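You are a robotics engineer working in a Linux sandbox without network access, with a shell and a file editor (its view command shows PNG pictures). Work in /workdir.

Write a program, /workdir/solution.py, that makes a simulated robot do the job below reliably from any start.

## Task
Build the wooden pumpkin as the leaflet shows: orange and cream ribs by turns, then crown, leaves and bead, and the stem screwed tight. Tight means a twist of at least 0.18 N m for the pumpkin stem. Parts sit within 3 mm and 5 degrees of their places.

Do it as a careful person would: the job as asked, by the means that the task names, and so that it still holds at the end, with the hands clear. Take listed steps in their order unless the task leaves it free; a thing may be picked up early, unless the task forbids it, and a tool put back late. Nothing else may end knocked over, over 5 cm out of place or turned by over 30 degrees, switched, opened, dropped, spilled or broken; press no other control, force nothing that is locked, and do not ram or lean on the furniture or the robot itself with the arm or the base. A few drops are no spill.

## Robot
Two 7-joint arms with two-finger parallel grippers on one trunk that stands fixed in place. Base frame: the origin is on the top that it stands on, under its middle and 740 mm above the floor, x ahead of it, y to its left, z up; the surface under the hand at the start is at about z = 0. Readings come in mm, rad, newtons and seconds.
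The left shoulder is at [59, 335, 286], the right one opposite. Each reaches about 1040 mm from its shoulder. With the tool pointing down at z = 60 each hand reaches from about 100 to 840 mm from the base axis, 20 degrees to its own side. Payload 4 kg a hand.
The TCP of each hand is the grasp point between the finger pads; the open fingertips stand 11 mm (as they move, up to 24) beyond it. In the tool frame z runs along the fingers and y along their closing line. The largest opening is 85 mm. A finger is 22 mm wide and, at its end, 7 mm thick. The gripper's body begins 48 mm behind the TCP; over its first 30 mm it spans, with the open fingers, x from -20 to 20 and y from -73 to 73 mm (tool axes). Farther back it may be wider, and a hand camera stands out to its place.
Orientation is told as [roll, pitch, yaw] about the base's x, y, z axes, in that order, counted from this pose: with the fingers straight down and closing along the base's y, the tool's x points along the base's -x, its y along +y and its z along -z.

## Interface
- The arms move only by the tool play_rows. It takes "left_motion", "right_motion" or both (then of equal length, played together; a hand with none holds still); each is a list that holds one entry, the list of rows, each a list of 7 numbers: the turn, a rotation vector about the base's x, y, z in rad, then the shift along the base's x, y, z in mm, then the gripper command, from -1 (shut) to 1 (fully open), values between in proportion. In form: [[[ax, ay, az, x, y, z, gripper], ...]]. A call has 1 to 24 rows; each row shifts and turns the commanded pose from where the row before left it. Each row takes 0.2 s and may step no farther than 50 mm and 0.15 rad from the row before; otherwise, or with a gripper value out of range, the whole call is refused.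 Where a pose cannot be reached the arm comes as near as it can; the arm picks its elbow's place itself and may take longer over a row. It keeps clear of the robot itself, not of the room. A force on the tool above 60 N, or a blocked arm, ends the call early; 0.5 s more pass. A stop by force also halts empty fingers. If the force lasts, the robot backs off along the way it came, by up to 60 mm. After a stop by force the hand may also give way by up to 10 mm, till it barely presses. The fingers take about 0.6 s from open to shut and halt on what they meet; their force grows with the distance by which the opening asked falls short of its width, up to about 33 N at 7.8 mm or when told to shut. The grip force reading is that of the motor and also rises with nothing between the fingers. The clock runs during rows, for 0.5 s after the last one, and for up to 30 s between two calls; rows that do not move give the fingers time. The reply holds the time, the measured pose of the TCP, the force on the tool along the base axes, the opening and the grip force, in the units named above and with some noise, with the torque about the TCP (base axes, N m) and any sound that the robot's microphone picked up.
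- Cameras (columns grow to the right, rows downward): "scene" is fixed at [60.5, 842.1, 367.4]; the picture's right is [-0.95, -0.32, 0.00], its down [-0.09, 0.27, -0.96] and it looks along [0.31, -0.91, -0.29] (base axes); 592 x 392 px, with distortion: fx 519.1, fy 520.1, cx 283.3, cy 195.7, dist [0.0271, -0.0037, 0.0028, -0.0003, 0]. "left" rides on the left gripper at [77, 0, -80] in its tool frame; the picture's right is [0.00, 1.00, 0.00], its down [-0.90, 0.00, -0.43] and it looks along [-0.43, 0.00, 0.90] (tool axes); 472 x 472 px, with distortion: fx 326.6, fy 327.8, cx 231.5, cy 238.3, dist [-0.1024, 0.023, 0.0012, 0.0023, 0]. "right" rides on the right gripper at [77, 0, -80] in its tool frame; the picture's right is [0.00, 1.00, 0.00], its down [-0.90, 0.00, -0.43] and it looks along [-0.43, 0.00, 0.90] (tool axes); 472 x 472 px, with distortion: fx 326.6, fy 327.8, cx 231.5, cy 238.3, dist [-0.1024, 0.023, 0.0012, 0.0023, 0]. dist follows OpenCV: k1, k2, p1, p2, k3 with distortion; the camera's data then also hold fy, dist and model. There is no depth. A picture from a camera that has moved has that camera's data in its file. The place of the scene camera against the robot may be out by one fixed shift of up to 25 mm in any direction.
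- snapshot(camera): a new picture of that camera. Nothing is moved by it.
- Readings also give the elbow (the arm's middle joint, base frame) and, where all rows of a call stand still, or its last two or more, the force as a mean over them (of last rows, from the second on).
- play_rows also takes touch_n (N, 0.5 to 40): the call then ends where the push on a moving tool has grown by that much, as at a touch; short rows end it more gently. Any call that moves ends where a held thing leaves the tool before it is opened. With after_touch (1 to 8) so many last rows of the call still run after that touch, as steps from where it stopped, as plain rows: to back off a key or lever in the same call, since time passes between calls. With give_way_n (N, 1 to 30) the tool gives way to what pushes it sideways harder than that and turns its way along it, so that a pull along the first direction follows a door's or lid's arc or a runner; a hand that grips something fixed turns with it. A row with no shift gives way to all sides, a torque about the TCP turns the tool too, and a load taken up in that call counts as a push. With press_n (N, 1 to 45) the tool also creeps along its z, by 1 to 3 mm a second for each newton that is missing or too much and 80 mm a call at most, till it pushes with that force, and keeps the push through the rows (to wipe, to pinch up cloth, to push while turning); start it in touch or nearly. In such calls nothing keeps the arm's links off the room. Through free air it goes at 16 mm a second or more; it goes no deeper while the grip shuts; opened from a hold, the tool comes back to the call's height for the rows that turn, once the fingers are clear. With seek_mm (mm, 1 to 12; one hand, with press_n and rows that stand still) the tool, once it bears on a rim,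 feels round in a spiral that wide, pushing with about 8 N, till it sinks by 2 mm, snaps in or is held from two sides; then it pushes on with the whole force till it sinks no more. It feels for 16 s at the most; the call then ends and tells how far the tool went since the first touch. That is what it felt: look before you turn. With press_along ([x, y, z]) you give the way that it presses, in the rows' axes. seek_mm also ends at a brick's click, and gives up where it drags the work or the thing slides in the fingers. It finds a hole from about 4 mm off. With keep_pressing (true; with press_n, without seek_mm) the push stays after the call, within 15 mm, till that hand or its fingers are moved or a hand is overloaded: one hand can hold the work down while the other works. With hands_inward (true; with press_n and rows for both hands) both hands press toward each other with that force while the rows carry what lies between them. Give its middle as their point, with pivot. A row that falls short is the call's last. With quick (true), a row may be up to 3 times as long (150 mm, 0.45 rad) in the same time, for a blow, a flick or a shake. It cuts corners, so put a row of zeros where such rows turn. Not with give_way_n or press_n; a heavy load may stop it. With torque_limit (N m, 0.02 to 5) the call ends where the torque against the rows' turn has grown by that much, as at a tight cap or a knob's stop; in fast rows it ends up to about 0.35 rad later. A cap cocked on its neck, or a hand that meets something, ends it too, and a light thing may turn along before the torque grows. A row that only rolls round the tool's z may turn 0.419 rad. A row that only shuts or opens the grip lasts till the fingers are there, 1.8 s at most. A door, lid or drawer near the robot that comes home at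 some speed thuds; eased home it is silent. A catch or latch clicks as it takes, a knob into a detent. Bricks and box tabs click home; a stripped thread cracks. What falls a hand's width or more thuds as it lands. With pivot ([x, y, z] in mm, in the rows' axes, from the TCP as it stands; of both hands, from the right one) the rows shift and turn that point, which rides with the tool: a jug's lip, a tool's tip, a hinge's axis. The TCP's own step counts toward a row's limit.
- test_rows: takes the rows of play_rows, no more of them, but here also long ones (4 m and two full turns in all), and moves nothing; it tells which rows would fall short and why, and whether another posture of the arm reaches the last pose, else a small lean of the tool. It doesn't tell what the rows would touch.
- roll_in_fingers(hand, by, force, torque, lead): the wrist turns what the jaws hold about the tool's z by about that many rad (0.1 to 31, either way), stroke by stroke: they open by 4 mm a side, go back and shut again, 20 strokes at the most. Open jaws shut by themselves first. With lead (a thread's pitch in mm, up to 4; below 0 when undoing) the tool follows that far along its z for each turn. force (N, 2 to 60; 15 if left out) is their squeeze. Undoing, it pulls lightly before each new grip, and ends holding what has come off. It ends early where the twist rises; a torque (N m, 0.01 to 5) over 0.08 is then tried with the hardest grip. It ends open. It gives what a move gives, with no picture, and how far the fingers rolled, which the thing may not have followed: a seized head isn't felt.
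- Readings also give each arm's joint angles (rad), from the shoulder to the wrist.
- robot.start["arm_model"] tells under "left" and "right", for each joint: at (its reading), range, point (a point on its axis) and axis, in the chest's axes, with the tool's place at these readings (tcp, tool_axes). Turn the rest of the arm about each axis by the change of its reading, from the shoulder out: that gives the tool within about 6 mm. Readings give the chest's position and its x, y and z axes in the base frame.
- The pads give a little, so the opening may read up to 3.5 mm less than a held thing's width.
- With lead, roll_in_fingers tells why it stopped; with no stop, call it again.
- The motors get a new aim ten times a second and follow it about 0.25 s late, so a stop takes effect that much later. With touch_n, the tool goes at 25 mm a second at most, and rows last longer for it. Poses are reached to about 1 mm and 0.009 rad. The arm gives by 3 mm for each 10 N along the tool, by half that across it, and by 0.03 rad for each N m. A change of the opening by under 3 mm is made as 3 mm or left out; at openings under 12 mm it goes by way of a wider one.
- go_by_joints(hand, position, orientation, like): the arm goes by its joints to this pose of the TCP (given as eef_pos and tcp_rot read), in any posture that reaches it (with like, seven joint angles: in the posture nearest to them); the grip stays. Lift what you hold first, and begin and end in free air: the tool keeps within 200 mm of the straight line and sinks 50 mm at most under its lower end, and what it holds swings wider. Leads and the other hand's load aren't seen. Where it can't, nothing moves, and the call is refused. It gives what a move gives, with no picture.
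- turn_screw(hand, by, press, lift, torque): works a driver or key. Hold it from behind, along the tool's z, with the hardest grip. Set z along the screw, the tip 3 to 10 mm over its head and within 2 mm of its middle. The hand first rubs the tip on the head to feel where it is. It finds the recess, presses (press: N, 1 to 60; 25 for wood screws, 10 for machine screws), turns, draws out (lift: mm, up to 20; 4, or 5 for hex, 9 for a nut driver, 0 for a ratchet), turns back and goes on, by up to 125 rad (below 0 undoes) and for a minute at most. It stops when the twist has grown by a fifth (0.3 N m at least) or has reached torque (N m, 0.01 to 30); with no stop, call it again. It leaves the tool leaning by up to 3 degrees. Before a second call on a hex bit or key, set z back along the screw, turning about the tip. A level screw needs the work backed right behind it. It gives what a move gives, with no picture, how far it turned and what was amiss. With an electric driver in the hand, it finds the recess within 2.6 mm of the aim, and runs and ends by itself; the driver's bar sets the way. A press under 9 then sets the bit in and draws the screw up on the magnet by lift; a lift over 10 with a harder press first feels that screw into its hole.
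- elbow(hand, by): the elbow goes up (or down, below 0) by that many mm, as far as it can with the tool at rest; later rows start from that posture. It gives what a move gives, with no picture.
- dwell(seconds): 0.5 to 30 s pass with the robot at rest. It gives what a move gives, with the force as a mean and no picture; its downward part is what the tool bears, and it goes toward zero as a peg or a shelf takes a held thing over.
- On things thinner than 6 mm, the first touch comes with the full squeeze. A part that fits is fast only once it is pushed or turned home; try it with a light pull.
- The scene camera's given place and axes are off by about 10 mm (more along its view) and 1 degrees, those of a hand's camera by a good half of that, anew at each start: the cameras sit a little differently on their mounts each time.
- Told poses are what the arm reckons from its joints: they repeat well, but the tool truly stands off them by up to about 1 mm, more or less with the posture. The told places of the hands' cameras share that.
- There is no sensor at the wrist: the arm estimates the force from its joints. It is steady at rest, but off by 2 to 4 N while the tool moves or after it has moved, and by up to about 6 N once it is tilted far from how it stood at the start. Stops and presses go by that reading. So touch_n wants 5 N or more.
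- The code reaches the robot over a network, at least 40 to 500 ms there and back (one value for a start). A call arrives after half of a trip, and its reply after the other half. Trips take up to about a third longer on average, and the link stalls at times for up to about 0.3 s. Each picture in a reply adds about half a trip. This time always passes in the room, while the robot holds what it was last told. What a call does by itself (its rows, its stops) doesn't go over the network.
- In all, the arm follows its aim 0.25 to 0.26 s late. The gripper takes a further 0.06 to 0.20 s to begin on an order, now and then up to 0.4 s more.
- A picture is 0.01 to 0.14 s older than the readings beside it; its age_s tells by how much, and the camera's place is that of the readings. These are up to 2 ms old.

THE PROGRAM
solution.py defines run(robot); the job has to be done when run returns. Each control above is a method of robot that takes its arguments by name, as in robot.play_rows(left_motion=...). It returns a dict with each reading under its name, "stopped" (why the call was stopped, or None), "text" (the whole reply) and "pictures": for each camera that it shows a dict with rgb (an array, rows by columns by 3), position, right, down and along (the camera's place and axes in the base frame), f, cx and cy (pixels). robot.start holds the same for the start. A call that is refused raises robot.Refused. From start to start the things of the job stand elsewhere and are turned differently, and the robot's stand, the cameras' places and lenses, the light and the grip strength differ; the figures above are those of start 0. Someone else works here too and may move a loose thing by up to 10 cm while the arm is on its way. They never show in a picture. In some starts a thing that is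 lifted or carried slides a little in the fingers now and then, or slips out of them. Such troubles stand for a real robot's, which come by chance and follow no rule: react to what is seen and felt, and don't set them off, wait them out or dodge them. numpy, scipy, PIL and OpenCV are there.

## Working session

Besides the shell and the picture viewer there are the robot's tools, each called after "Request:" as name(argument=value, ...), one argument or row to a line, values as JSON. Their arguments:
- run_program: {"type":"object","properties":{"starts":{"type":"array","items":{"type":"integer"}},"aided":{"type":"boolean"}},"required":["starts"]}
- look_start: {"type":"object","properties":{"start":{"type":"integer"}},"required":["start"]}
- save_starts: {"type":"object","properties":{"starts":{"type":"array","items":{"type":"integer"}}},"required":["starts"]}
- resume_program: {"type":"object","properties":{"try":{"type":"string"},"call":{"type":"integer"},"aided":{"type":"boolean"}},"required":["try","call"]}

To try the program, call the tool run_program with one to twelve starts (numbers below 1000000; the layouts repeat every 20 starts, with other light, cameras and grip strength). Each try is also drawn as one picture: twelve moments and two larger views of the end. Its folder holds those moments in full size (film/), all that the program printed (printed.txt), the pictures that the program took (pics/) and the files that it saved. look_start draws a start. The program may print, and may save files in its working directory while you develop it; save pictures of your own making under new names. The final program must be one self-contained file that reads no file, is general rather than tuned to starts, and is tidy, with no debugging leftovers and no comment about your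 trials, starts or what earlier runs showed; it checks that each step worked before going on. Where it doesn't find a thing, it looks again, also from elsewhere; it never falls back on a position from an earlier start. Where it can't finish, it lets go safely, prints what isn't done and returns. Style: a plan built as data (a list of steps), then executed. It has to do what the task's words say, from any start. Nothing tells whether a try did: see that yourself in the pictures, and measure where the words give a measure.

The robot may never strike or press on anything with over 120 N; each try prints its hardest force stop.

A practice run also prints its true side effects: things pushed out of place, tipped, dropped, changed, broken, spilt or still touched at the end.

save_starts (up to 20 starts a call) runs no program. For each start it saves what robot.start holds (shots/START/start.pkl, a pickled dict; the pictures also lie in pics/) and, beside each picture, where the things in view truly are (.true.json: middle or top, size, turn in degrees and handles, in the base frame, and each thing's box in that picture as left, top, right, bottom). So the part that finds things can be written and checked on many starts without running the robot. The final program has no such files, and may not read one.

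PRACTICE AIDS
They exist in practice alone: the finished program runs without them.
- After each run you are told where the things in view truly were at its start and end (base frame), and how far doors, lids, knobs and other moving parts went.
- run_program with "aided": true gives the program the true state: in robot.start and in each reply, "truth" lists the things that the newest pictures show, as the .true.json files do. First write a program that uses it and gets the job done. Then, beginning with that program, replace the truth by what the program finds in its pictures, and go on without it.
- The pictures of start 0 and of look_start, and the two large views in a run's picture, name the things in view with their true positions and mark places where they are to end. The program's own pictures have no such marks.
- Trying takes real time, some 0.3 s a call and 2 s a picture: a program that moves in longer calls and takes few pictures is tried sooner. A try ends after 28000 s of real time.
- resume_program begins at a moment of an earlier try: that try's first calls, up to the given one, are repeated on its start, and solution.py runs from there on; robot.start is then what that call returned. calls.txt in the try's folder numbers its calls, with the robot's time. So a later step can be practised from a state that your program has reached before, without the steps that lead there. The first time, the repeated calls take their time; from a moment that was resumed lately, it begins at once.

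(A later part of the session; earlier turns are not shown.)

```bash
cd /workdir; cat src/a_geometry.py src/b_kit.py src/c_vision.py
```

```text
"""Builds the wooden pumpkin: ribs by turns, then crown, leaves, bead and the stem screwed tight.

All lengths are in mm, all poses are 4 x 4 matrices in the robot's base frame.
"""
import itertools
from collections import namedtuple
from copy import copy
from functools import lru_cache

import cv2
import numpy as np
from numpy import radians
from numpy.linalg import inv, norm
from scipy.interpolate import CubicSpline
from scipy.ndimage import gaussian_filter1d
from scipy.optimize import least_squares
from scipy.sparse.csgraph import dijkstra
from scipy.spatial.transform import Rotation


class Failed(Exception):
    """Something that was tried did not work."""


# ------------------------------------------------------------------ geometry

def shift(x=0.0, y=0.0, z=0.0):
    pose = np.eye(4)
    pose[:3, 3] = x, y, z
    return pose


def turn(x=0.0, y=0.0, z=0.0):
    """The pose that a rotation vector stands for."""
    pose = np.eye(4)
    pose[:3, :3] = cv2.Rodrigues(np.array([x, y, z], float))[0]
    return pose


def nudge(change):
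    """A shift and a rotation vector, six numbers, as a pose."""
    return shift(*change[:3]) @ turn(*change[3:])


def flat(x, y, yaw, z=0.0):
    return shift(x, y, z) @ turn(z=yaw)


def yaw_of(pose):
    return np.arctan2(pose[1, 0], pose[0, 0])


def turn_between(start, end):
    """The rotation vector, in base axes, that leads from one pose to the other."""
    return Rotation.from_matrix(end[:3, :3] @ start[:3, :3].T).as_rotvec()


def apart(first, second):
    """How far two poses differ, a turn counting as the way of a point 100 mm out."""
    return norm((first - second)[:3, 3]) + 100 * norm(first[:3, :3] - second[:3, :3]) / np.sqrt(2)


def carry(pose, points):
    """The points as they lie after a pose, or after each of a stack of poses."""
    points = np.asarray(points, float)
    if pose.ndim == 2:
        return points @ pose[:3, :3].T + pose[:3, 3]
    return points @ pose[:, :3, :3].transpose(0, 2, 1) + pose[:, None, :3, 3]


def unit(vectors):
    return vectors / np.maximum(norm(vectors, axis=-1, keepdims=True), 1e-9)


def wrap(angle):
    return (angle + np.pi) % (2 * np.pi) - np.pi


def circle(radius, corners=48):
    angles = np.arange(corners) * 2 * np.pi / corners
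    return radius * np.column_stack([np.cos(angles), np.sin(angles)])


def oblong(x0, x1, y0, y1):
    return np.array([[x0, y0], [x1, y0], [x1, y1], [x0, y1]], float)


def anticlockwise(outline):
    outline = np.asarray(outline, float)
    return outline if cv2.contourArea(outline.astype(np.float32), True) > 0 else outline[::-1]


# Points on edges, each with its direction, the normals of the two faces that meet there,
# and whether it lies on the rim of a (dark) hole.
Edges = namedtuple("Edges", "point along face other_face rim")


def edge_points(starts, ends, face, other_face, rim=False, spacing=2.5):
    counts = np.maximum(1, np.round(norm(ends - starts, axis=1) / spacing)).astype(int)
    edge = np.repeat(np.arange(len(starts)), counts)
    part = np.concatenate([(np.arange(n) + 0.5) / n for n in counts])[:, None]
    return Edges(starts[edge] + part * (ends - starts)[edge], unit(ends - starts)[edge],
                 face[edge], other_face[edge], np.full(len(edge), rim))


def join_edges(several):
    return Edges(*(np.concatenate(column) for column in zip(*several)))


class Solid:
    """An outline drawn out along z. The levels are heights or pairs of height and scale."""

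    def __init__(self, outline, levels, holes=(), frame=np.eye(4)):
        self.outline = anticlockwise(outline)
        self.heights, self.scales = np.array([(z, 1.0) if np.isscalar(z) else z for z in levels], float).T
        self.holes = [anticlockwise(hole) for hole in holes]
        self.frame, self.inverse = frame, inv(frame)
        self.low = np.append(self.outline.min(0), self.heights[0])
        self.high = np.append(self.outline.max(0), self.heights[-1])
        self.cell = max(0.25, (self.high - self.low)[:2].max() / 300)
        self.corner = self.low[:2] - 20 * self.cell
        inside = np.zeros(((self.high - self.low)[1::-1] / self.cell).astype(int) + 41, np.uint8)
        cv2.fillPoly(inside, [np.round((self.outline - self.corner) / self.cell).astype(np.int32)], 1)
        self.field = self.cell * (cv2.distanceTransform(1 - inside, cv2.DIST_L2, 5)
                                  - cv2.distanceTransform(inside, cv2.DIST_L2, 5) + inside)

    def moved(self, pose):
        solid = copy(self)
        solid.frame, solid.inverse = pose @ self.frame, inv(pose @ self.frame)
        return solid

    def distance(self, local):
        """Signed distance of points given in the solid's own frame."""
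        z = local[..., 2]
        scale = np.interp(z, self.heights, self.scales)
        cells = (local[..., :2] / scale[..., None] - self.corner) / self.cell
        held = np.clip(cells, 0, np.array(self.field.shape[::-1]) - 1)
        index = np.round(held).astype(int)
        across = scale * (self.field[index[..., 1], index[..., 0]] + self.cell * norm(cells - held, axis=-1))
        beyond = np.maximum(self.heights[0] - z, z - self.heights[-1])
        return np.where((across > 0) & (beyond > 0), np.hypot(across, beyond), np.maximum(across, beyond))

    def blocks(self, points, eye, margin):
        """Which of the points the solid hides from the eye (both in the solid's own frame)."""
        way = eye - points
        way = np.where(np.abs(way) < 1e-6, 1e-6, way)
        room = max(margin, 0.0)
        first, last = (self.low - room - points) / way, (self.high + room - points) / way
        enter = np.maximum(np.minimum(first, last).max(1), 0)
        leave = np.minimum(np.maximum(first, last).min(1), 1)
        hidden = leave > enter
        steps = enter[hidden, None] + (leave - enter)[hidden, None] * np.linspace(0.02, 0.98, 24)
        rays = points[hidden, None] + steps[..., None] * way[hidden, None]
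        hidden[hidden] = self.distance(rays).min(1) < margin
        return hidden

    def edges(self):
        rings = np.array([np.column_stack([self.outline * scale, np.full(len(self.outline), z)])
                          for z, scale in zip(self.heights, self.scales)])
        ahead = np.roll(rings, -1, axis=1)
        sides = unit(np.cross((ahead - rings)[:-1], rings[1:] - rings[:-1]))
        up = np.broadcast_to([0.0, 0.0, 1.0], rings[0].shape)
        faces = [-up, *sides, up]
        found = [edge_points(rings[k], ahead[k], faces[k], faces[k + 1]) for k in range(len(rings))]
        found += [edge_points(rings[k], rings[k + 1], sides[k], np.roll(sides[k], 1, axis=0), spacing=1.5)
                  for k in range(len(sides))]
        for hole in self.holes:
            ring = np.column_stack([hole, np.full(len(hole), self.heights[-1])])
            ahead = np.roll(ring, -1, axis=0)
            up = np.broadcast_to([0.0, 0.0, 1.0], ring.shape)
            found.append(edge_points(ring, ahead, up, unit(np.cross(up, ahead - ring)), True, 2.0))
        point, along, face, other_face, rim = join_edges(found)
        axes = self.frame[:3, :3].T
        return Edges(carry(self.frame, point), along @ axes, face @ axes, other_face @ axes, rim)


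def block(x0, x1, y0, y1, z0, z1, **more):
    return Solid(oblong(x0, x1, y0, y1), [z0, z1], **more)


class Shape:
    """A rigid thing made of solids, with a thinned-out set of points on it for clearance checks."""

    def __init__(self, *solids, spacing=8.0):
        self.solids = solids
        self.edges = join_edges([solid.edges() for solid in solids])
        outer = self.edges.point[~self.edges.rim]
        self.points = outer[np.unique(np.round(outer / spacing), axis=0, return_index=True)[1]]
        self.low, self.high = outer.min(0), outer.max(0)
        self.middle = (self.low + self.high) / 2

    def distance(self, pose, points, within=60.0):
        """Distance of the points from the thing at this pose, exact up to the given size."""
        local = carry(inv(pose), points)
        result = norm(np.maximum(0, np.maximum(self.low - local, local - self.high)), axis=-1)
        near = result < within
        if near.any():
            result[near] = np.min([solid.distance(carry(solid.inverse, local[near])) for solid in self.solids], 0)
        return result

    def hides(self, pose, points, eye, margin):
        hidden = np.zeros(len(points), bool)
        for solid in self.solids:
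            into = solid.inverse @ inv(pose)
            hidden |= solid.blocks(carry(into, points), carry(into, eye), margin)
        return hidden


# ------------------------------------------------------------------ the shapes of the kit and of the hand

def curve(knots, count):
    knots = np.array(knots, float)
    run = np.append(0, np.cumsum(norm(np.diff(knots, axis=0), axis=1)))
    return CubicSpline(run, knots)(np.linspace(0, run[-1], count))


def slots(inner, outer, width):
    return [oblong(inner, outer, -width / 2, width / 2) @ turn(z=k * SLOT_ANGLE)[:2, :2].T for k in range(10)]


def leaf(blade):
    """A leaf: a round eye with the hole at the origin, and the blade along x."""
    blade = curve(blade, 22)
    angles = np.linspace(1, -1, 30) * (np.pi - np.arctan2(blade[0, 1], blade[0, 0]))
    eye = norm(blade[0]) * np.column_stack([-np.cos(angles), np.sin(angles)])
    outline = np.vstack([blade[:0:-1], eye, blade[1:-1] * [1, -1]])
    return Shape(Solid(outline, [0, 8], [circle(HOLE, 16)]), spacing=5)


SLOT_ANGLE = np.pi / 5
HOLE = 4.3
ROD_TOP = 184.0
UPRIGHT = turn(x=np.pi / 2)
BASE = Shape(Solid(circle(70, 120), [0, 8]), Solid(circle(68.4, 120), [8, 24], slots(43.0, 57.6, 6.4)),
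             Solid(circle(11, 24), [24, 108]),
             Solid(circle(36.1, 60), [108, 120], slots(18.8, 31.5, 6.6)),
             Solid(circle(4, 16), [120, ROD_TOP]))

# A rib's frame is that of the base when the rib sits in the slots on the x axis.
RIB_OUTLINE = np.vstack([
    [(40, 24), (43.1, 24), (43.1, 16.7), (44.4, 15.3), (55.8, 15.3), (57.1, 16.7), (57.1, 24)],
    curve([(59.2, 24), (72.8, 32.9), (85.2, 46.5), (93.8, 63.4), (98.1, 85.6), (95.1, 107.8), (84.5, 128.2),
           (69.4, 140.8), (53.3, 143.3), (43.5, 140.8), (36.7, 134)], 50),
    [(16.4, 134), (16.4, 120.2), (19.2, 120.2), (19.2, 114.7), (20.5, 113.4), (29.8, 113.4), (31.1, 114.7), (31.1, 120.2)],
    curve([(47.6, 120.3), (57.6, 121), (67.6, 114.5), (75, 103.1), (78.4, 85.4), (75.1, 65.9), (66.3, 51.3),
           (53.6, 41.7), (40, 39.3)], 40)])
RIB = Shape(Solid(RIB_OUTLINE, [-3, 3], frame=UPRIGHT), spacing=6)
RIB_TABS = np.array([[25.1, 0, 113.4], [50.1, 0, 15.3]])

RACK_SEATS = [shift(0, 42 * k, -10) for k in range(-2, 3)]
RACK = Shape(block(3.3, 74.5, -105.3, 105.3, 0, 14), block(3.3, 15, -105.3, 105.3, 14, 97),
             block(3.3, 34.5, -105.3, 105.3, 97, 110), block(29, 51, -127, 127, 0, 4))
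FULL_RACK = Shape(*RACK.solids[:3], *(RIB.solids[0].moved(seat) for seat in RACK_SEATS))

CROWN = Shape(Solid(circle(33.3, 72), [0, 12], [circle(HOLE, 16)]), spacing=5)
LARGE_LEAF = leaf([(7.7, 10.5), (14.2, 15.6), (20.8, 18.7), (28.4, 20), (37.9, 18.9), (47.4, 15), (56.8, 9.2), (66.6, 0)])
SMALL_LEAF = leaf([(8.4, 10.1), (14.2, 13.4), (22.7, 15.1), (32.2, 13.1), (41.7, 8), (50.5, 0)])
BEAD = Shape(Solid(circle(14, 36), [(0, 0.9), (3.5, 0.975), (7, 1), (10.5, 0.975), (14, 0.9)], [circle(HOLE, 16)]), spacing=5)
STEM = Shape(Solid(circle(16.1, 6), [(0, 1), (24.5, 0.753), (42.2, 0.78), (45.1, 0.65)]), spacing=5)

# The leaflet on its stand: the origin is the middle of its front edge, and x points to its back.
LEAFLET_SIZE = (420.0, 150.0, 268.0)
LEAFLET = Shape(Solid([(0, 0), (195, 0), (195, 6), (150, 6), (155, 268), (145, 268)], [-212, 212], frame=UPRIGHT))

TRUNK = Shape(Solid(circle(49, 16), [0, 55]), block(-32, 32, -32, 32, 55, 88), block(-112, 72, -26, 26, 85, 106),
              Solid(circle(18, 12), [0, 700], frame=shift(2, 0, 100) @ turn(y=-0.235)),
              block(-190, 30, -120, 120, 780, 1050))


def fingertip(width):
    """How far the fingertips stand beyond the TCP at this opening."""
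    return np.sqrt(57.15 ** 2 - (width / 2 - 5.7) ** 2) - 32.8


@lru_cache(maxsize=None)
def finger_shape(width):
    tip, gap = fingertip(width), width / 2
    knuckle = (64 + 0.14 * width, -66 - 0.35 * width)
    solids = [block(-20, 20, -43, 43, -105, -48)]
    for side in (turn(), turn(z=np.pi)):
        across = side @ turn(z=np.pi / 2) @ UPRIGHT
        solids += [Solid([(-11, tip - 38), (11, tip - 38), (11, tip - 3), (8, tip), (-8, tip), (-11, tip - 3)],
                         [gap, gap + 7.2], frame=side @ UPRIGHT),
                   block(-8, 8, gap + 7, gap + 14, tip - 42, tip - 6, frame=side),
                   Solid([(gap + 1, tip - 42), (gap + 28, tip - 42), (gap + 34, tip - 52), knuckle, (30, -90),
                          (max(1, 0.3 * gap), -60)], [-19, 19], frame=across)]
    return Shape(*solids)


@lru_cache(maxsize=None)
def hand_shape(width):
    return Shape(*finger_shape(width).solids, Solid(circle(39, 12), [-200, -105]), block(-57, -30, -19, 19, -125, -86),
                 block(35, 84, -45, 45, -170, -138), block(62, 102, -15, 15, -119, -85), spacing=7)

# ------------------------------------------------------------------ pictures and edge fitting

class View:
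    """One picture, with the camera's pose as told and the mounting error found for that camera."""

    def __init__(self, picture, mounting=np.eye(4), hiding=()):
        self.rgb = picture["rgb"].astype(np.float32)
        self.told = np.eye(4)
        axes = np.column_stack([picture[name] for name in ("right", "down", "along")])
        self.told[:3, :3] = Rotation.from_matrix(axes).as_matrix()
        self.told[:3, 3] = picture["position"]
        self.pose = self.told @ mounting
        self.focal = np.array([picture["f"], picture.get("fy", picture["f"])])
        self.centre = np.array([picture["cx"], picture["cy"]])
        self.dist = picture.get("dist", np.zeros(5))
        self.size = np.array(self.rgb.shape[1::-1])
        self.hiding = list(hiding)
        self.smooth = cv2.GaussianBlur(self.rgb, (0, 0), 0.7)

    def pixels(self, points, pose=None):
        """Where points of the base frame show; those out of sight land far outside the picture."""
        pose = self.pose if pose is None else pose
        local = (points - pose[:3, 3]) @ pose[:3, :3]
        depth = np.maximum(local[..., 2], 1e-3)
        x, y = np.clip(local[..., 0] / depth, -1.3, 1.3), np.clip(local[..., 1] / depth, -1.3, 1.3)
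        k1, k2, p1, p2, k3 = self.dist
        r2 = x * x + y * y
        gain = 1 + r2 * (k1 + r2 * (k2 + r2 * k3))
        bent = np.stack([x * gain + 2 * p1 * x * y + p2 * (r2 + 2 * x * x),
                         y * gain + 2 * p2 * x * y + p1 * (r2 + 2 * y * y)], -1)
        return np.where(local[..., 2:] > 1, self.centre + self.focal * bent, -1000.0)

    def shows(self, pixels, border=0.0):
        return ((pixels >= border) & (pixels <= self.size - 1 - border)).all(-1)

    def sample(self, image, pixels):
        """The image's values at an array (rows, columns, 2) of pixel places."""
        return cv2.remap(image, pixels.astype(np.float32), None, cv2.INTER_LINEAR, borderMode=cv2.BORDER_REPLICATE)


def visible_edges(view, shape, pose, others):
    """The shape's outline and hole rims in this view: points (own frame), outward pixel normals, rim flags."""
    edges, eye = shape.edges, view.pose[:3, 3]
    sight = unit(carry(inv(pose), eye) - edges.point)
    facing, other_facing = (sight * edges.face).sum(1), (sight * edges.other_face).sum(1)
    keep = np.where(edges.rim, facing > 0.3, (facing > 0) != (other_facing > 0))
    point, along, face, other_face, rim = (column[keep] for column in edges)
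    placed = carry(pose, point)
    pixels = view.pixels(placed)
    keep = view.shows(pixels, 8) & ~shape.hides(pose, placed, eye, -0.6)
    lifted = placed + 3.0 * unit(eye - placed)
    for other, other_pose in [*others, *view.hiding]:
        keep[keep] = ~other.hides(other_pose, lifted[keep], eye, 1.5)
    tangent = view.pixels(carry(pose, point + 0.5 * along)) - pixels
    keep &= norm(tangent, axis=1) > 0.25 * 0.5 * view.focal[0] / norm(eye - placed, axis=1)
    normal = unit(tangent[:, ::-1] * [1, -1])
    outward = np.where(rim[:, None], other_face, unit(face + other_face))
    normal *= np.sign(((view.pixels(carry(pose, point + 0.5 * outward)) - pixels) * normal).sum(1))[:, None]
    return point[keep], normal[keep], rim[keep]


def edge_strength(step, rim):
    """How well a colour step (outside less inside) stands for an edge: holes must be the darker side."""
    light = step.mean(-1)
    return np.where(rim, np.maximum(-light, 0), np.sqrt(0.35 * light ** 2 + ((step - light[..., None]) ** 2).sum(-1)))


def best_pose(view, shape, poses, others, blur=1.5):
    """Of poses that lie close together, the one whose outline meets the most edges in the picture."""
    point, normal, rim = visible_edges(view, shape, poses[len(poses) // 2], others)
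    if len(point) < 12:
        return poses[len(poses) // 2]
    some = slice(None, None, max(1, len(point) // 300))
    point, normal, rim = point[some], normal[some], rim[some]
    image = cv2.GaussianBlur(view.rgb, (0, 0), blur)
    pixels = view.pixels(carry(poses, point))
    step = view.sample(image, pixels + blur * normal) - view.sample(image, pixels - blur * normal)
    strength = edge_strength(step, rim)
    return poses[(strength / (strength + 10)).sum(1).argmax()]


Matches = namedtuple("Matches", "point pixel normal weight rim tried")


def match_edges(view, shape, pose, others, reach):
    """For each visible edge point, the picture's nearest strong edge within reach pixels across it."""
    point, normal, rim = visible_edges(view, shape, pose, others)
    if not len(point):
        return Matches(point, normal, normal, np.zeros(0), rim, 0)
    pixels = view.pixels(carry(pose, point))
    offsets = np.arange(-reach - 1.5, reach + 1.51, 0.25)
    lines = pixels[:, None] + offsets[:, None] * normal[:, None]
    aside = normal[:, None, ::-1] * [0.8, -0.8]
    profile = sum(view.sample(view.smooth, lines + k * aside) for k in (-1, 0, 1)) / 3
    strength = edge_strength(4 * gaussian_filter1d(profile, 2.0, axis=1, order=1, mode="nearest"), rim[:, None])
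    peaks = (strength >= np.roll(strength, 1, 1)) & (strength > np.roll(strength, -1, 1)) & (np.abs(offsets) <= reach)
    best = (peaks * strength * np.exp(-0.7 * (offsets / reach) ** 2)).argmax(1).clip(1, len(offsets) - 2)
    rows = np.arange(len(point))
    before, top, after = (strength[rows, best + k] for k in (-1, 0, 1))
    offset = offsets[best] + 0.125 * (before - after) / np.minimum(before - 2 * top + after, -1e-6)
    found = peaks[rows, best] & (top > 2.0)
    weight = top / (top + 5.0)
    return Matches(point[found], (pixels + offset[:, None] * normal)[found], normal[found],
                   weight[found], rim[found], len(point))


def misfit(view, pose, matches, camera=None):
    """Pixel distances between the matched edges and the model at this pose."""
    return ((view.pixels(carry(pose, matches.point), camera) - matches.pixel) * matches.normal).sum(1)


Fit = namedtuple("Fit", "pose share count")


def fit_pose(views, shape, pose, spread, others=(), reaches=(5, 3, 2), axes=None):
    """Moves a shape till its edges meet those in the pictures.

    spread gives the expected error along and about the axes (the base's, through the shape's middle,
    unless a frame is given); zero keeps that freedom fixed. The result tells which share of the
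    visible edge was found, and at how many points.
    """
    spread = np.asarray(spread, float)
    free = spread > 0
    axes = shift(*carry(pose, shape.middle)) if axes is None else axes
    start = inv(axes) @ pose

    def posed(amounts):
        change = np.zeros(6)
        change[free] = amounts * spread[free]
        return axes @ nudge(change) @ start

    def errors(amounts):
        moved = posed(amounts)
        return np.concatenate([2.0 * found.weight * misfit(view, moved, found) for view, found in matched]
                              + [np.repeat(amounts, 9) / 3])

    amounts = np.zeros(free.sum())
    for reach in reaches:
        matched = [(view, match_edges(view, shape, posed(amounts), others, reach)) for view in views]
        if free.any():
            amounts = least_squares(errors, amounts, loss="cauchy", f_scale=0.5 * reach, max_nfev=25).x
    pose = posed(amounts)
    close = sum(int((np.abs(misfit(view, pose, found)) < 1.0).sum()) for view, found in matched)
    return Fit(pose, close / max(1, sum(found.tried for _, found in matched)), close)
```

```bash
cd /workdir; cat src/e_arm.py src/f_grasps.py src/g_hand.py
```

```text
# ------------------------------------------------------------------ arms, obstacles and free ways

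class Arm:
    """The kinematics of one arm. Postures are planned with the elbow straight above the arm's line."""

    def __init__(self, model, chest):
        rest, points, axes = chest.copy(), [], []
        for angle, point, axis in zip(model["at"], np.array(model["point"]), unit(np.array(model["axis"]))):
            points.append(carry(rest, point))
            axes.append(rest[:3, :3] @ axis)
            rest = rest @ shift(*point) @ turn(*(-angle * axis)) @ shift(*-point)
        self.shoulder = np.append(points[0][:2], points[1][2])
        self.lengths = np.diff([points[1][2], points[3][2], points[5][2], carry(rest, model["tcp"])[2]])
        self.signs = np.sign(np.sum(axes, axis=1))
        self.tool_turn = np.eye(4)
        self.tool_turn[:3, :3] = Rotation.from_matrix(rest[:3, :3] @ np.transpose(model["tool_axes"])).as_matrix()
        self.low, self.high = np.sort(np.array(model["range"]) * self.signs[:, None], axis=1).T
        self.low[3], self.low[5] = 0.3, 0.2

    def forward(self, joints):
        """Tool poses, elbows and wrists for a stack of postures."""
        upper = Rotation.from_euler("ZYZ", joints[:, :3])
        lower = upper * Rotation.from_euler("YZ", joints[:, 3:5])
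        hand = lower * Rotation.from_euler("YZ", joints[:, 5:])
        elbow = self.shoulder + upper.apply([0, 0, self.lengths[0]])
        wrist = elbow + lower.apply([0, 0, self.lengths[1]])
        poses = np.tile(np.eye(4), (len(joints), 1, 1))
        poses[:, :3, :3] = hand.as_matrix()
        poses[:, :3, 3] = wrist + hand.apply([0, 0, self.lengths[2]])
        return poses @ self.tool_turn, elbow, wrist

    def inverse(self, poses):
        """Postures for a stack of tool poses, and how many rad each keeps from the joints' ends."""
        upper, lower, hand = self.lengths
        reach = poses[:, :3, 3] - hand * poses[:, :3, 2] - self.shoulder
        cosine = ((reach ** 2).sum(1) - upper ** 2 - lower ** 2) / (2 * upper * lower)
        bend = np.arccos(np.clip(cosine, -1, 1))
        heading = np.arctan2(reach[:, 1], reach[:, 0])
        lean = (np.arctan2(norm(reach[:, :2], axis=1), reach[:, 2])
                - np.arctan2(lower * np.sin(bend), upper + lower * np.cos(bend)))
        forearm = Rotation.from_euler("ZY", np.column_stack([heading, lean + bend])).as_matrix()
        rest = forearm.transpose(0, 2, 1) @ poses[:, :3, :3] @ self.tool_turn[:3, :3].T
        joints = np.column_stack([heading, lean, 0 * lean, bend, np.arctan2(rest[:, 1, 2], rest[:, 0, 2]),
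                                  np.arccos(np.clip(rest[:, 2, 2], -1, 1)), np.arctan2(rest[:, 2, 1], -rest[:, 2, 0])])
        return joints, self.slack(joints)

    def slack(self, joints):
        return (np.minimum(joints - self.low, self.high - joints) - [0.2, 0, 0, 0, 0.3, 0.02, 0.15]).min(-1)

    def links(self, joints):
        """Tool poses, and the middles of balls (LINK_RADII) that cover the arm from the shoulder on."""
        poses, elbow, wrist = self.forward(joints)
        flange = poses[:, :3, 3] - 200 * poses[:, :3, 2]
        spans = [(self.shoulder, elbow, 8), (elbow, wrist, 6), (wrist, flange, 3)]
        return poses, np.stack([a + (b - a) * k / n for a, b, n in spans for k in range(1, n + 1)], 1)


LINK_RADII = np.array([52.0] * 7 + [60.0] + [50.0] * 5 + [52.0] + [42.0] * 3)


class Thing:
    """Something on the bench. Its place is its pose on its support: the bench (None), a thing or a hand."""

    def __init__(self, name, shape, colour=None, grasps=()):
        self.name, self.shape, self.colour, self.grasps = name, shape, colour, grasps
        self.place = self.support = None

    def put(self, place, support=None):
        self.place, self.support = place, support

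    @property
    def pose(self):
        if self.place is None or self.support is None:
            return self.place
        return None if self.support.pose is None else self.support.pose @ self.place

    @property
    def middle(self):
        return carry(self.pose, self.shape.middle)


class Room:
    """What the arms must keep clear of."""

    def __init__(self, arms, things):
        self.things = things
        self.fixed = [(TRUNK, np.eye(4))] + [(Shape(Solid(circle(49, 16), [0, arm.shoulder[2] + 50])),
                                              shift(*arm.shoulder[:2])) for arm in arms]
        self.wall = None

    def on(self, support):
        return [thing for thing in self.things if thing.support is support]

    def placed(self, without=()):
        """Shapes and poses of the things that stand at a known place."""
        return [(thing.shape, thing.pose) for thing in self.things if thing.pose is not None
                and thing not in without and (thing.support is None or thing.support in self.things)]

    def whole(self, thing):
        """The shape of a thing together with all that sits on it."""
        if not self.on(thing):
            return thing.shape
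        return Shape(*thing.shape.solids,
                     *(solid.moved(part.place) for part in self.on(thing) for solid in part.shape.solids))

    def distance(self, points, obstacles, within):
        """Distance of points from the obstacles and the wall."""
        result = np.full(points.shape[:-1], 1e3) if self.wall is None else self.wall[3] - points @ self.wall[:3]
        low, high = points.reshape(-1, 3).min(0), points.reshape(-1, 3).max(0)
        for shape, pose in obstacles:
            middle = carry(pose, shape.middle)
            if norm(middle - np.clip(middle, low, high)) < norm(shape.high - shape.middle) + within:
                result = np.minimum(result, shape.distance(pose, points, within))
        return result

    def clearance(self, arm, joints, width, obstacles, balls=None, load=np.zeros((0, 3))):
        """The room round arm, hand and the load's points in each of these postures; big parts must leave more."""
        poses, links = arm.links(joints)
        hand = hand_shape(round(width)).points
        spare = np.append(np.interp(-hand[:, 2], [0, 45, 110], [0, 3, 8]), np.zeros(len(load)))
        points = carry(poses, np.vstack([hand, load]))
        rooms = [points[..., 2] + 8 - 2 * spare,
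                 self.distance(points, obstacles, 40) - spare,
                 self.distance(points, self.fixed, 40) - 6,
                 norm(points[:, ::5, None] - links[:, None, :6], axis=-1) - LINK_RADII[0] - 5,
                 np.minimum(self.distance(links, obstacles, 100), links[..., 2]) - LINK_RADII - 12,
                 self.distance(links[:, 3:], self.fixed, 100) - LINK_RADII[3:] - 10]
        if balls is not None:
            rooms += [norm(points[:, ::5, None] - balls, axis=-1) - BALL - 10,
                      norm(links[:, :, None] - balls, axis=-1) - BALL - 65]
        return np.min([room.reshape(len(joints), -1).min(1) for room in rooms], 0)


BALL = 65.0


def arm_balls(arm, joints):
    """Middles of balls of radius BALL that cover an arm and its hand in one posture."""
    poses, links = arm.links(joints[None])
    hand = carry(poses[0], [(50, 0, -130), (0, 0, -130), (0, 35, -60), (0, -35, -60), (0, 0, -10)])
    return np.vstack([links[0], hand])


def joint_way(start, end):
    """How far it is between postures, each joint counting by how much it swings the hand."""
    return norm((end - start) * [1.5, 1.5, 1, 1.2, 1, 1, 0.4], axis=-1)


def joint_line(start, end, step=0.06):
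    return np.linspace(start, end, 2 + int(joint_way(start, end) / step))


def pose_line(corners, step=12.0):
    """Poses along straight lines through these corner poses."""
    poses = [corners[0]]
    for start, end in zip(corners, corners[1:]):
        rotation, way = turn_between(start, end), end[:3, 3] - start[:3, 3]
        count = 1 + int(max(norm(way) / step, norm(rotation) / 0.08))
        for part in np.arange(1, count + 1) / count:
            pose = turn(*(part * rotation)) @ start
            pose[:3, 3] = start[:3, 3] + part * way
            poses.append(pose)
    return np.array(poses)


def stopovers(arm, start, goal):
    """Postures that a way may lead through: above and behind both ends, and scattered high between them."""
    poses, _, wrists = arm.forward(np.array([start, goal]))
    raised = np.array([shift(*(pull * (arm.shoulder - wrist)[:2]), up) @ pose @ shift(z=-back)
                       for pose, wrist in zip(poses, wrists) for pull in (0.0, 0.15, -0.15)
                       for up, back in ((70, 0), (0, 70), (150, 0), (70, 90), (260, 0))])
    joints, slack = arm.inverse(raised)
    chance = np.random.default_rng(0).uniform(size=(60, 7))
    scattered = start + (goal - start) * chance[:, :1]
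    scattered[:, 0] += 1.4 * (chance[:, 1] - 0.5)
    scattered[:, 1] = chance[:, 2] * 0.9 - 0.3
    scattered[:, 3] = 1.1 + 0.9 * chance[:, 3] - 0.8 * scattered[:, 1]
    scattered[:, 4] *= chance[:, 4]
    scattered[:, 5] = np.minimum(np.pi - scattered[:, 1] - scattered[:, 3], 1.9)
    scattered[:, 6] = start[6] + (goal - start)[6] * chance[:, 6]
    return np.vstack([joints[slack > 0], scattered[arm.slack(scattered) > 0]])


def free_way(arm, start, goal, clearance, margin=20.0):
    """Corner postures of a clear way between two postures, or None. Near its ends it may have less room."""
    corners = np.vstack([start, goal, stopovers(arm, start, goal)])
    first, last = clearance(corners[:2]) - 1.5

    def clear(joints):
        needed = np.minimum(first + 25 * joint_way(start, joints), last + 25 * joint_way(goal, joints))
        return clearance(joints) > np.minimum(needed, margin)

    @lru_cache(maxsize=None)
    def passable(one, other):
        line = joint_line(corners[one], corners[other])
        return all(clear(line[k::4]).all() for k in (2, 0, 1, 3) if k < len(line))

    if passable(0, 1):
        return corners[:2]
    corners = corners[clear(corners)]
    lengths = joint_way(corners[:, None], corners) + 0.3
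    for _ in range(400):
        before, route = dijkstra(lengths, indices=1, return_predecessors=True)[1], [0]
        if before[0] < 0:
            break
        while route[-1] != 1:
            route.append(before[route[-1]])
        blocked = next((leg for leg in zip(route, route[1:]) if not passable(*leg)), None)
        if blocked is None:
            return corners[route]
        lengths[blocked] = lengths[blocked[::-1]] = np.inf
    return None

# ------------------------------------------------------------------ ways to hold each part

# A grasp: the tool's pose in the part's frame, the opening before and the width in the grip, and a cost.
Grasp = namedtuple("Grasp", "pose opening width cost")
DOWN = np.diag([-1.0, 1.0, -1.0, 1.0])
FLIPS = (np.eye(4), turn(z=np.pi))


def rib_grasps():
    """By the faces at the top of the arch, with the tool leaning in the rib's plane."""
    return [Grasp(shift(68, 0, 126) @ turn(y=radians(lean)) @ DOWN @ shift(z=-12) @ flip, 20, 6,
                  (lean / 20) ** 2 + 0.3 * (flip is FLIPS[0]))
            for lean in (0, 10, -10, 20, -20, 30, 40) for flip in FLIPS]


def edge_grasp(pose, x, y, heading, width, lean, flip, cost=0.0, play=11.0):
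    """Takes a thing that lies at this pose by its edges, around the point x, y, fingertips just off the top."""
    lean = radians(lean)
    corner = shift(x, y, 1.3) @ turn(z=heading) @ shift(x=-np.clip(12 * lean, -2, 2)) @ turn(y=lean)
    tool = corner @ shift(x=-np.clip(40 * lean, -8.5, 8.5)) @ DOWN @ shift(z=-fingertip(width)) @ flip
    return Grasp(inv(pose) @ tool, min(85, width + 2 * play), width, cost + (lean / 0.3) ** 2)


LEANS = (0, 10, -10, 20, -20, 30, -30, 40, -40)


def disc_grasps(width):
    return [edge_grasp(np.eye(4), 0, 0, radians(heading), width, lean, FLIPS[0])
            for heading in range(0, 360, 12) for lean in LEANS]


def leaf_grasps(shape):
    """Across the blade, or at some angle across the eye."""
    outline = shape.solids[0].outline
    widest = outline[outline[:, 1].argmax()]
    holds = [(widest[0] - 2, 0, 2 * widest[1], 0.0)]
    holds += [(-3 * np.cos(heading), heading, 27, 1.0) for heading in radians([0, 15, -15])]
    return [edge_grasp(np.eye(4), x, 0, heading, width, lean, flip, cost)
            for x, heading, width, cost in holds for lean in LEANS for flip in FLIPS]



def rod_grasps():
    """By the smooth part of the rod."""
    return [Grasp(flat(0, 0, radians(heading), 155) @ turn(y=radians(lean)) @ DOWN @ shift(z=-8), 32, 8, (lean / 20) ** 2)
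            for heading in range(0, 360, 30) for lean in (0, 20, -20)]


# ------------------------------------------------------------------ driving one hand

class Hand:
    """One arm with its gripper and its camera. The aim is the pose that the arm was last told to take."""

    def __init__(self, robot, side):
        self.robot, self.side = robot, side
        self.arm = Arm(robot.start["arm_model"][side], shift(*robot.start["chest position"]))
        self.note(robot.start)
        self.aim, self.opening, self.load = self.pose, self.width, None
        self.camera = inv(self.pose) @ View(robot.start["pictures"][side]).told
        self.mounting, self.calibrated, self.rest = np.eye(4), False, None

    def note(self, reply):
        reading = {key.partition("_")[2]: value for key, value in reply.items() if key.startswith(self.side)}
        self.pose = shift(*reading["eef_pos"])
        self.pose[:3, :3] = Rotation.from_euler("xyz", reading["tcp_rot"]).as_matrix() @ DOWN[:3, :3]
        self.width, self.joints, self.elbow = reading["width"], reading["joint angles"], np.array(reading["elbow"])
        self.force, self.moment = np.array(reading["wrist_force"]), np.array(reading["moment"])
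        self.reply = reply
        return reply["stopped"]

    @property
    def posture(self):
        return self.arm.inverse(self.pose[None])[0][0]

    def rows(self, poses):
        command = float(np.clip(self.opening / 42.5 - 1, -1, 1))
        return [[*turn_between(start, end).tolist(), *(end - start)[:3, 3].tolist(), command]
                for start, end in zip([self.aim, *poses], poses)]

    def play(self, poses, **options):
        """Goes through these poses, one a row. Tells why it stopped early, if it did."""
        for first in range(0, len(poses), 24):
            some = poses[first:first + 24]
            stopped = self.note(self.robot.play_rows(**{self.side + "_motion": [self.rows(some)]}, **options))
            if stopped:
                line = pose_line([self.aim, *some], 0.2)
                nearest = min(line, key=lambda pose: apart(pose, self.pose))
                self.aim = nearest if apart(nearest, self.pose) < 3 else self.pose
                return stopped
            self.aim = some[-1] if apart(some[-1], self.pose) < 8 else self.pose
        return None

    def move(self, *corners, step=20.0, **options):
        return self.play(pose_line([self.aim, *corners], step)[1:], **options)

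    def grip(self, opening):
        self.opening = opening
        self.play([self.aim])

    def follow(self, way):
        """Goes along straight lines in joint space through these postures."""
        poses = []
        for start, end in zip(way, way[1:]):
            line = self.arm.forward(joint_line(start, end, 0.008))[0]
            rows = np.cumsum([0] + [max(norm((b - a)[:3, 3]) / 40, norm(turn_between(a, b)) / 0.125)
                                    for a, b in zip(line, line[1:])])
            marks = np.linspace(0, rows[-1], 2 + int(rows[-1]))
            poses += [line[np.abs(rows - mark).argmin()] for mark in marks]
        return self.play(poses)

    @property
    def twisted(self):
        """Whether the arm has strayed from the kind of posture that the plans reckon with."""
        return abs(self.joints[2]) > 1.3 or norm(self.arm.forward(self.posture[None])[1][0] - self.elbow) > 90

    def swing_to(self, pose):
        """Goes to a pose high in free air by the joints, ending with the elbow up."""
        angles = Rotation.from_matrix(pose[:3, :3] @ DOWN[:3, :3]).as_euler("xyz")
        like = self.arm.inverse(pose[None])[0][0] * self.arm.signs
        self.note(self.robot.go_by_joints(hand=self.side, position=pose[:3, 3].tolist(),
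                                          orientation=angles.tolist(), like=like.tolist()))
        self.aim = pose if apart(pose, self.pose) < 5 else self.pose

    def wait(self, seconds=0.5):
        self.note(self.robot.dwell(seconds=seconds))

    def look(self):
        self.wait()
        picture = self.robot.snapshot(camera=self.side)["pictures"][self.side]
        return View(picture, self.mounting, [(finger_shape(round(self.width)), self.pose)])
```

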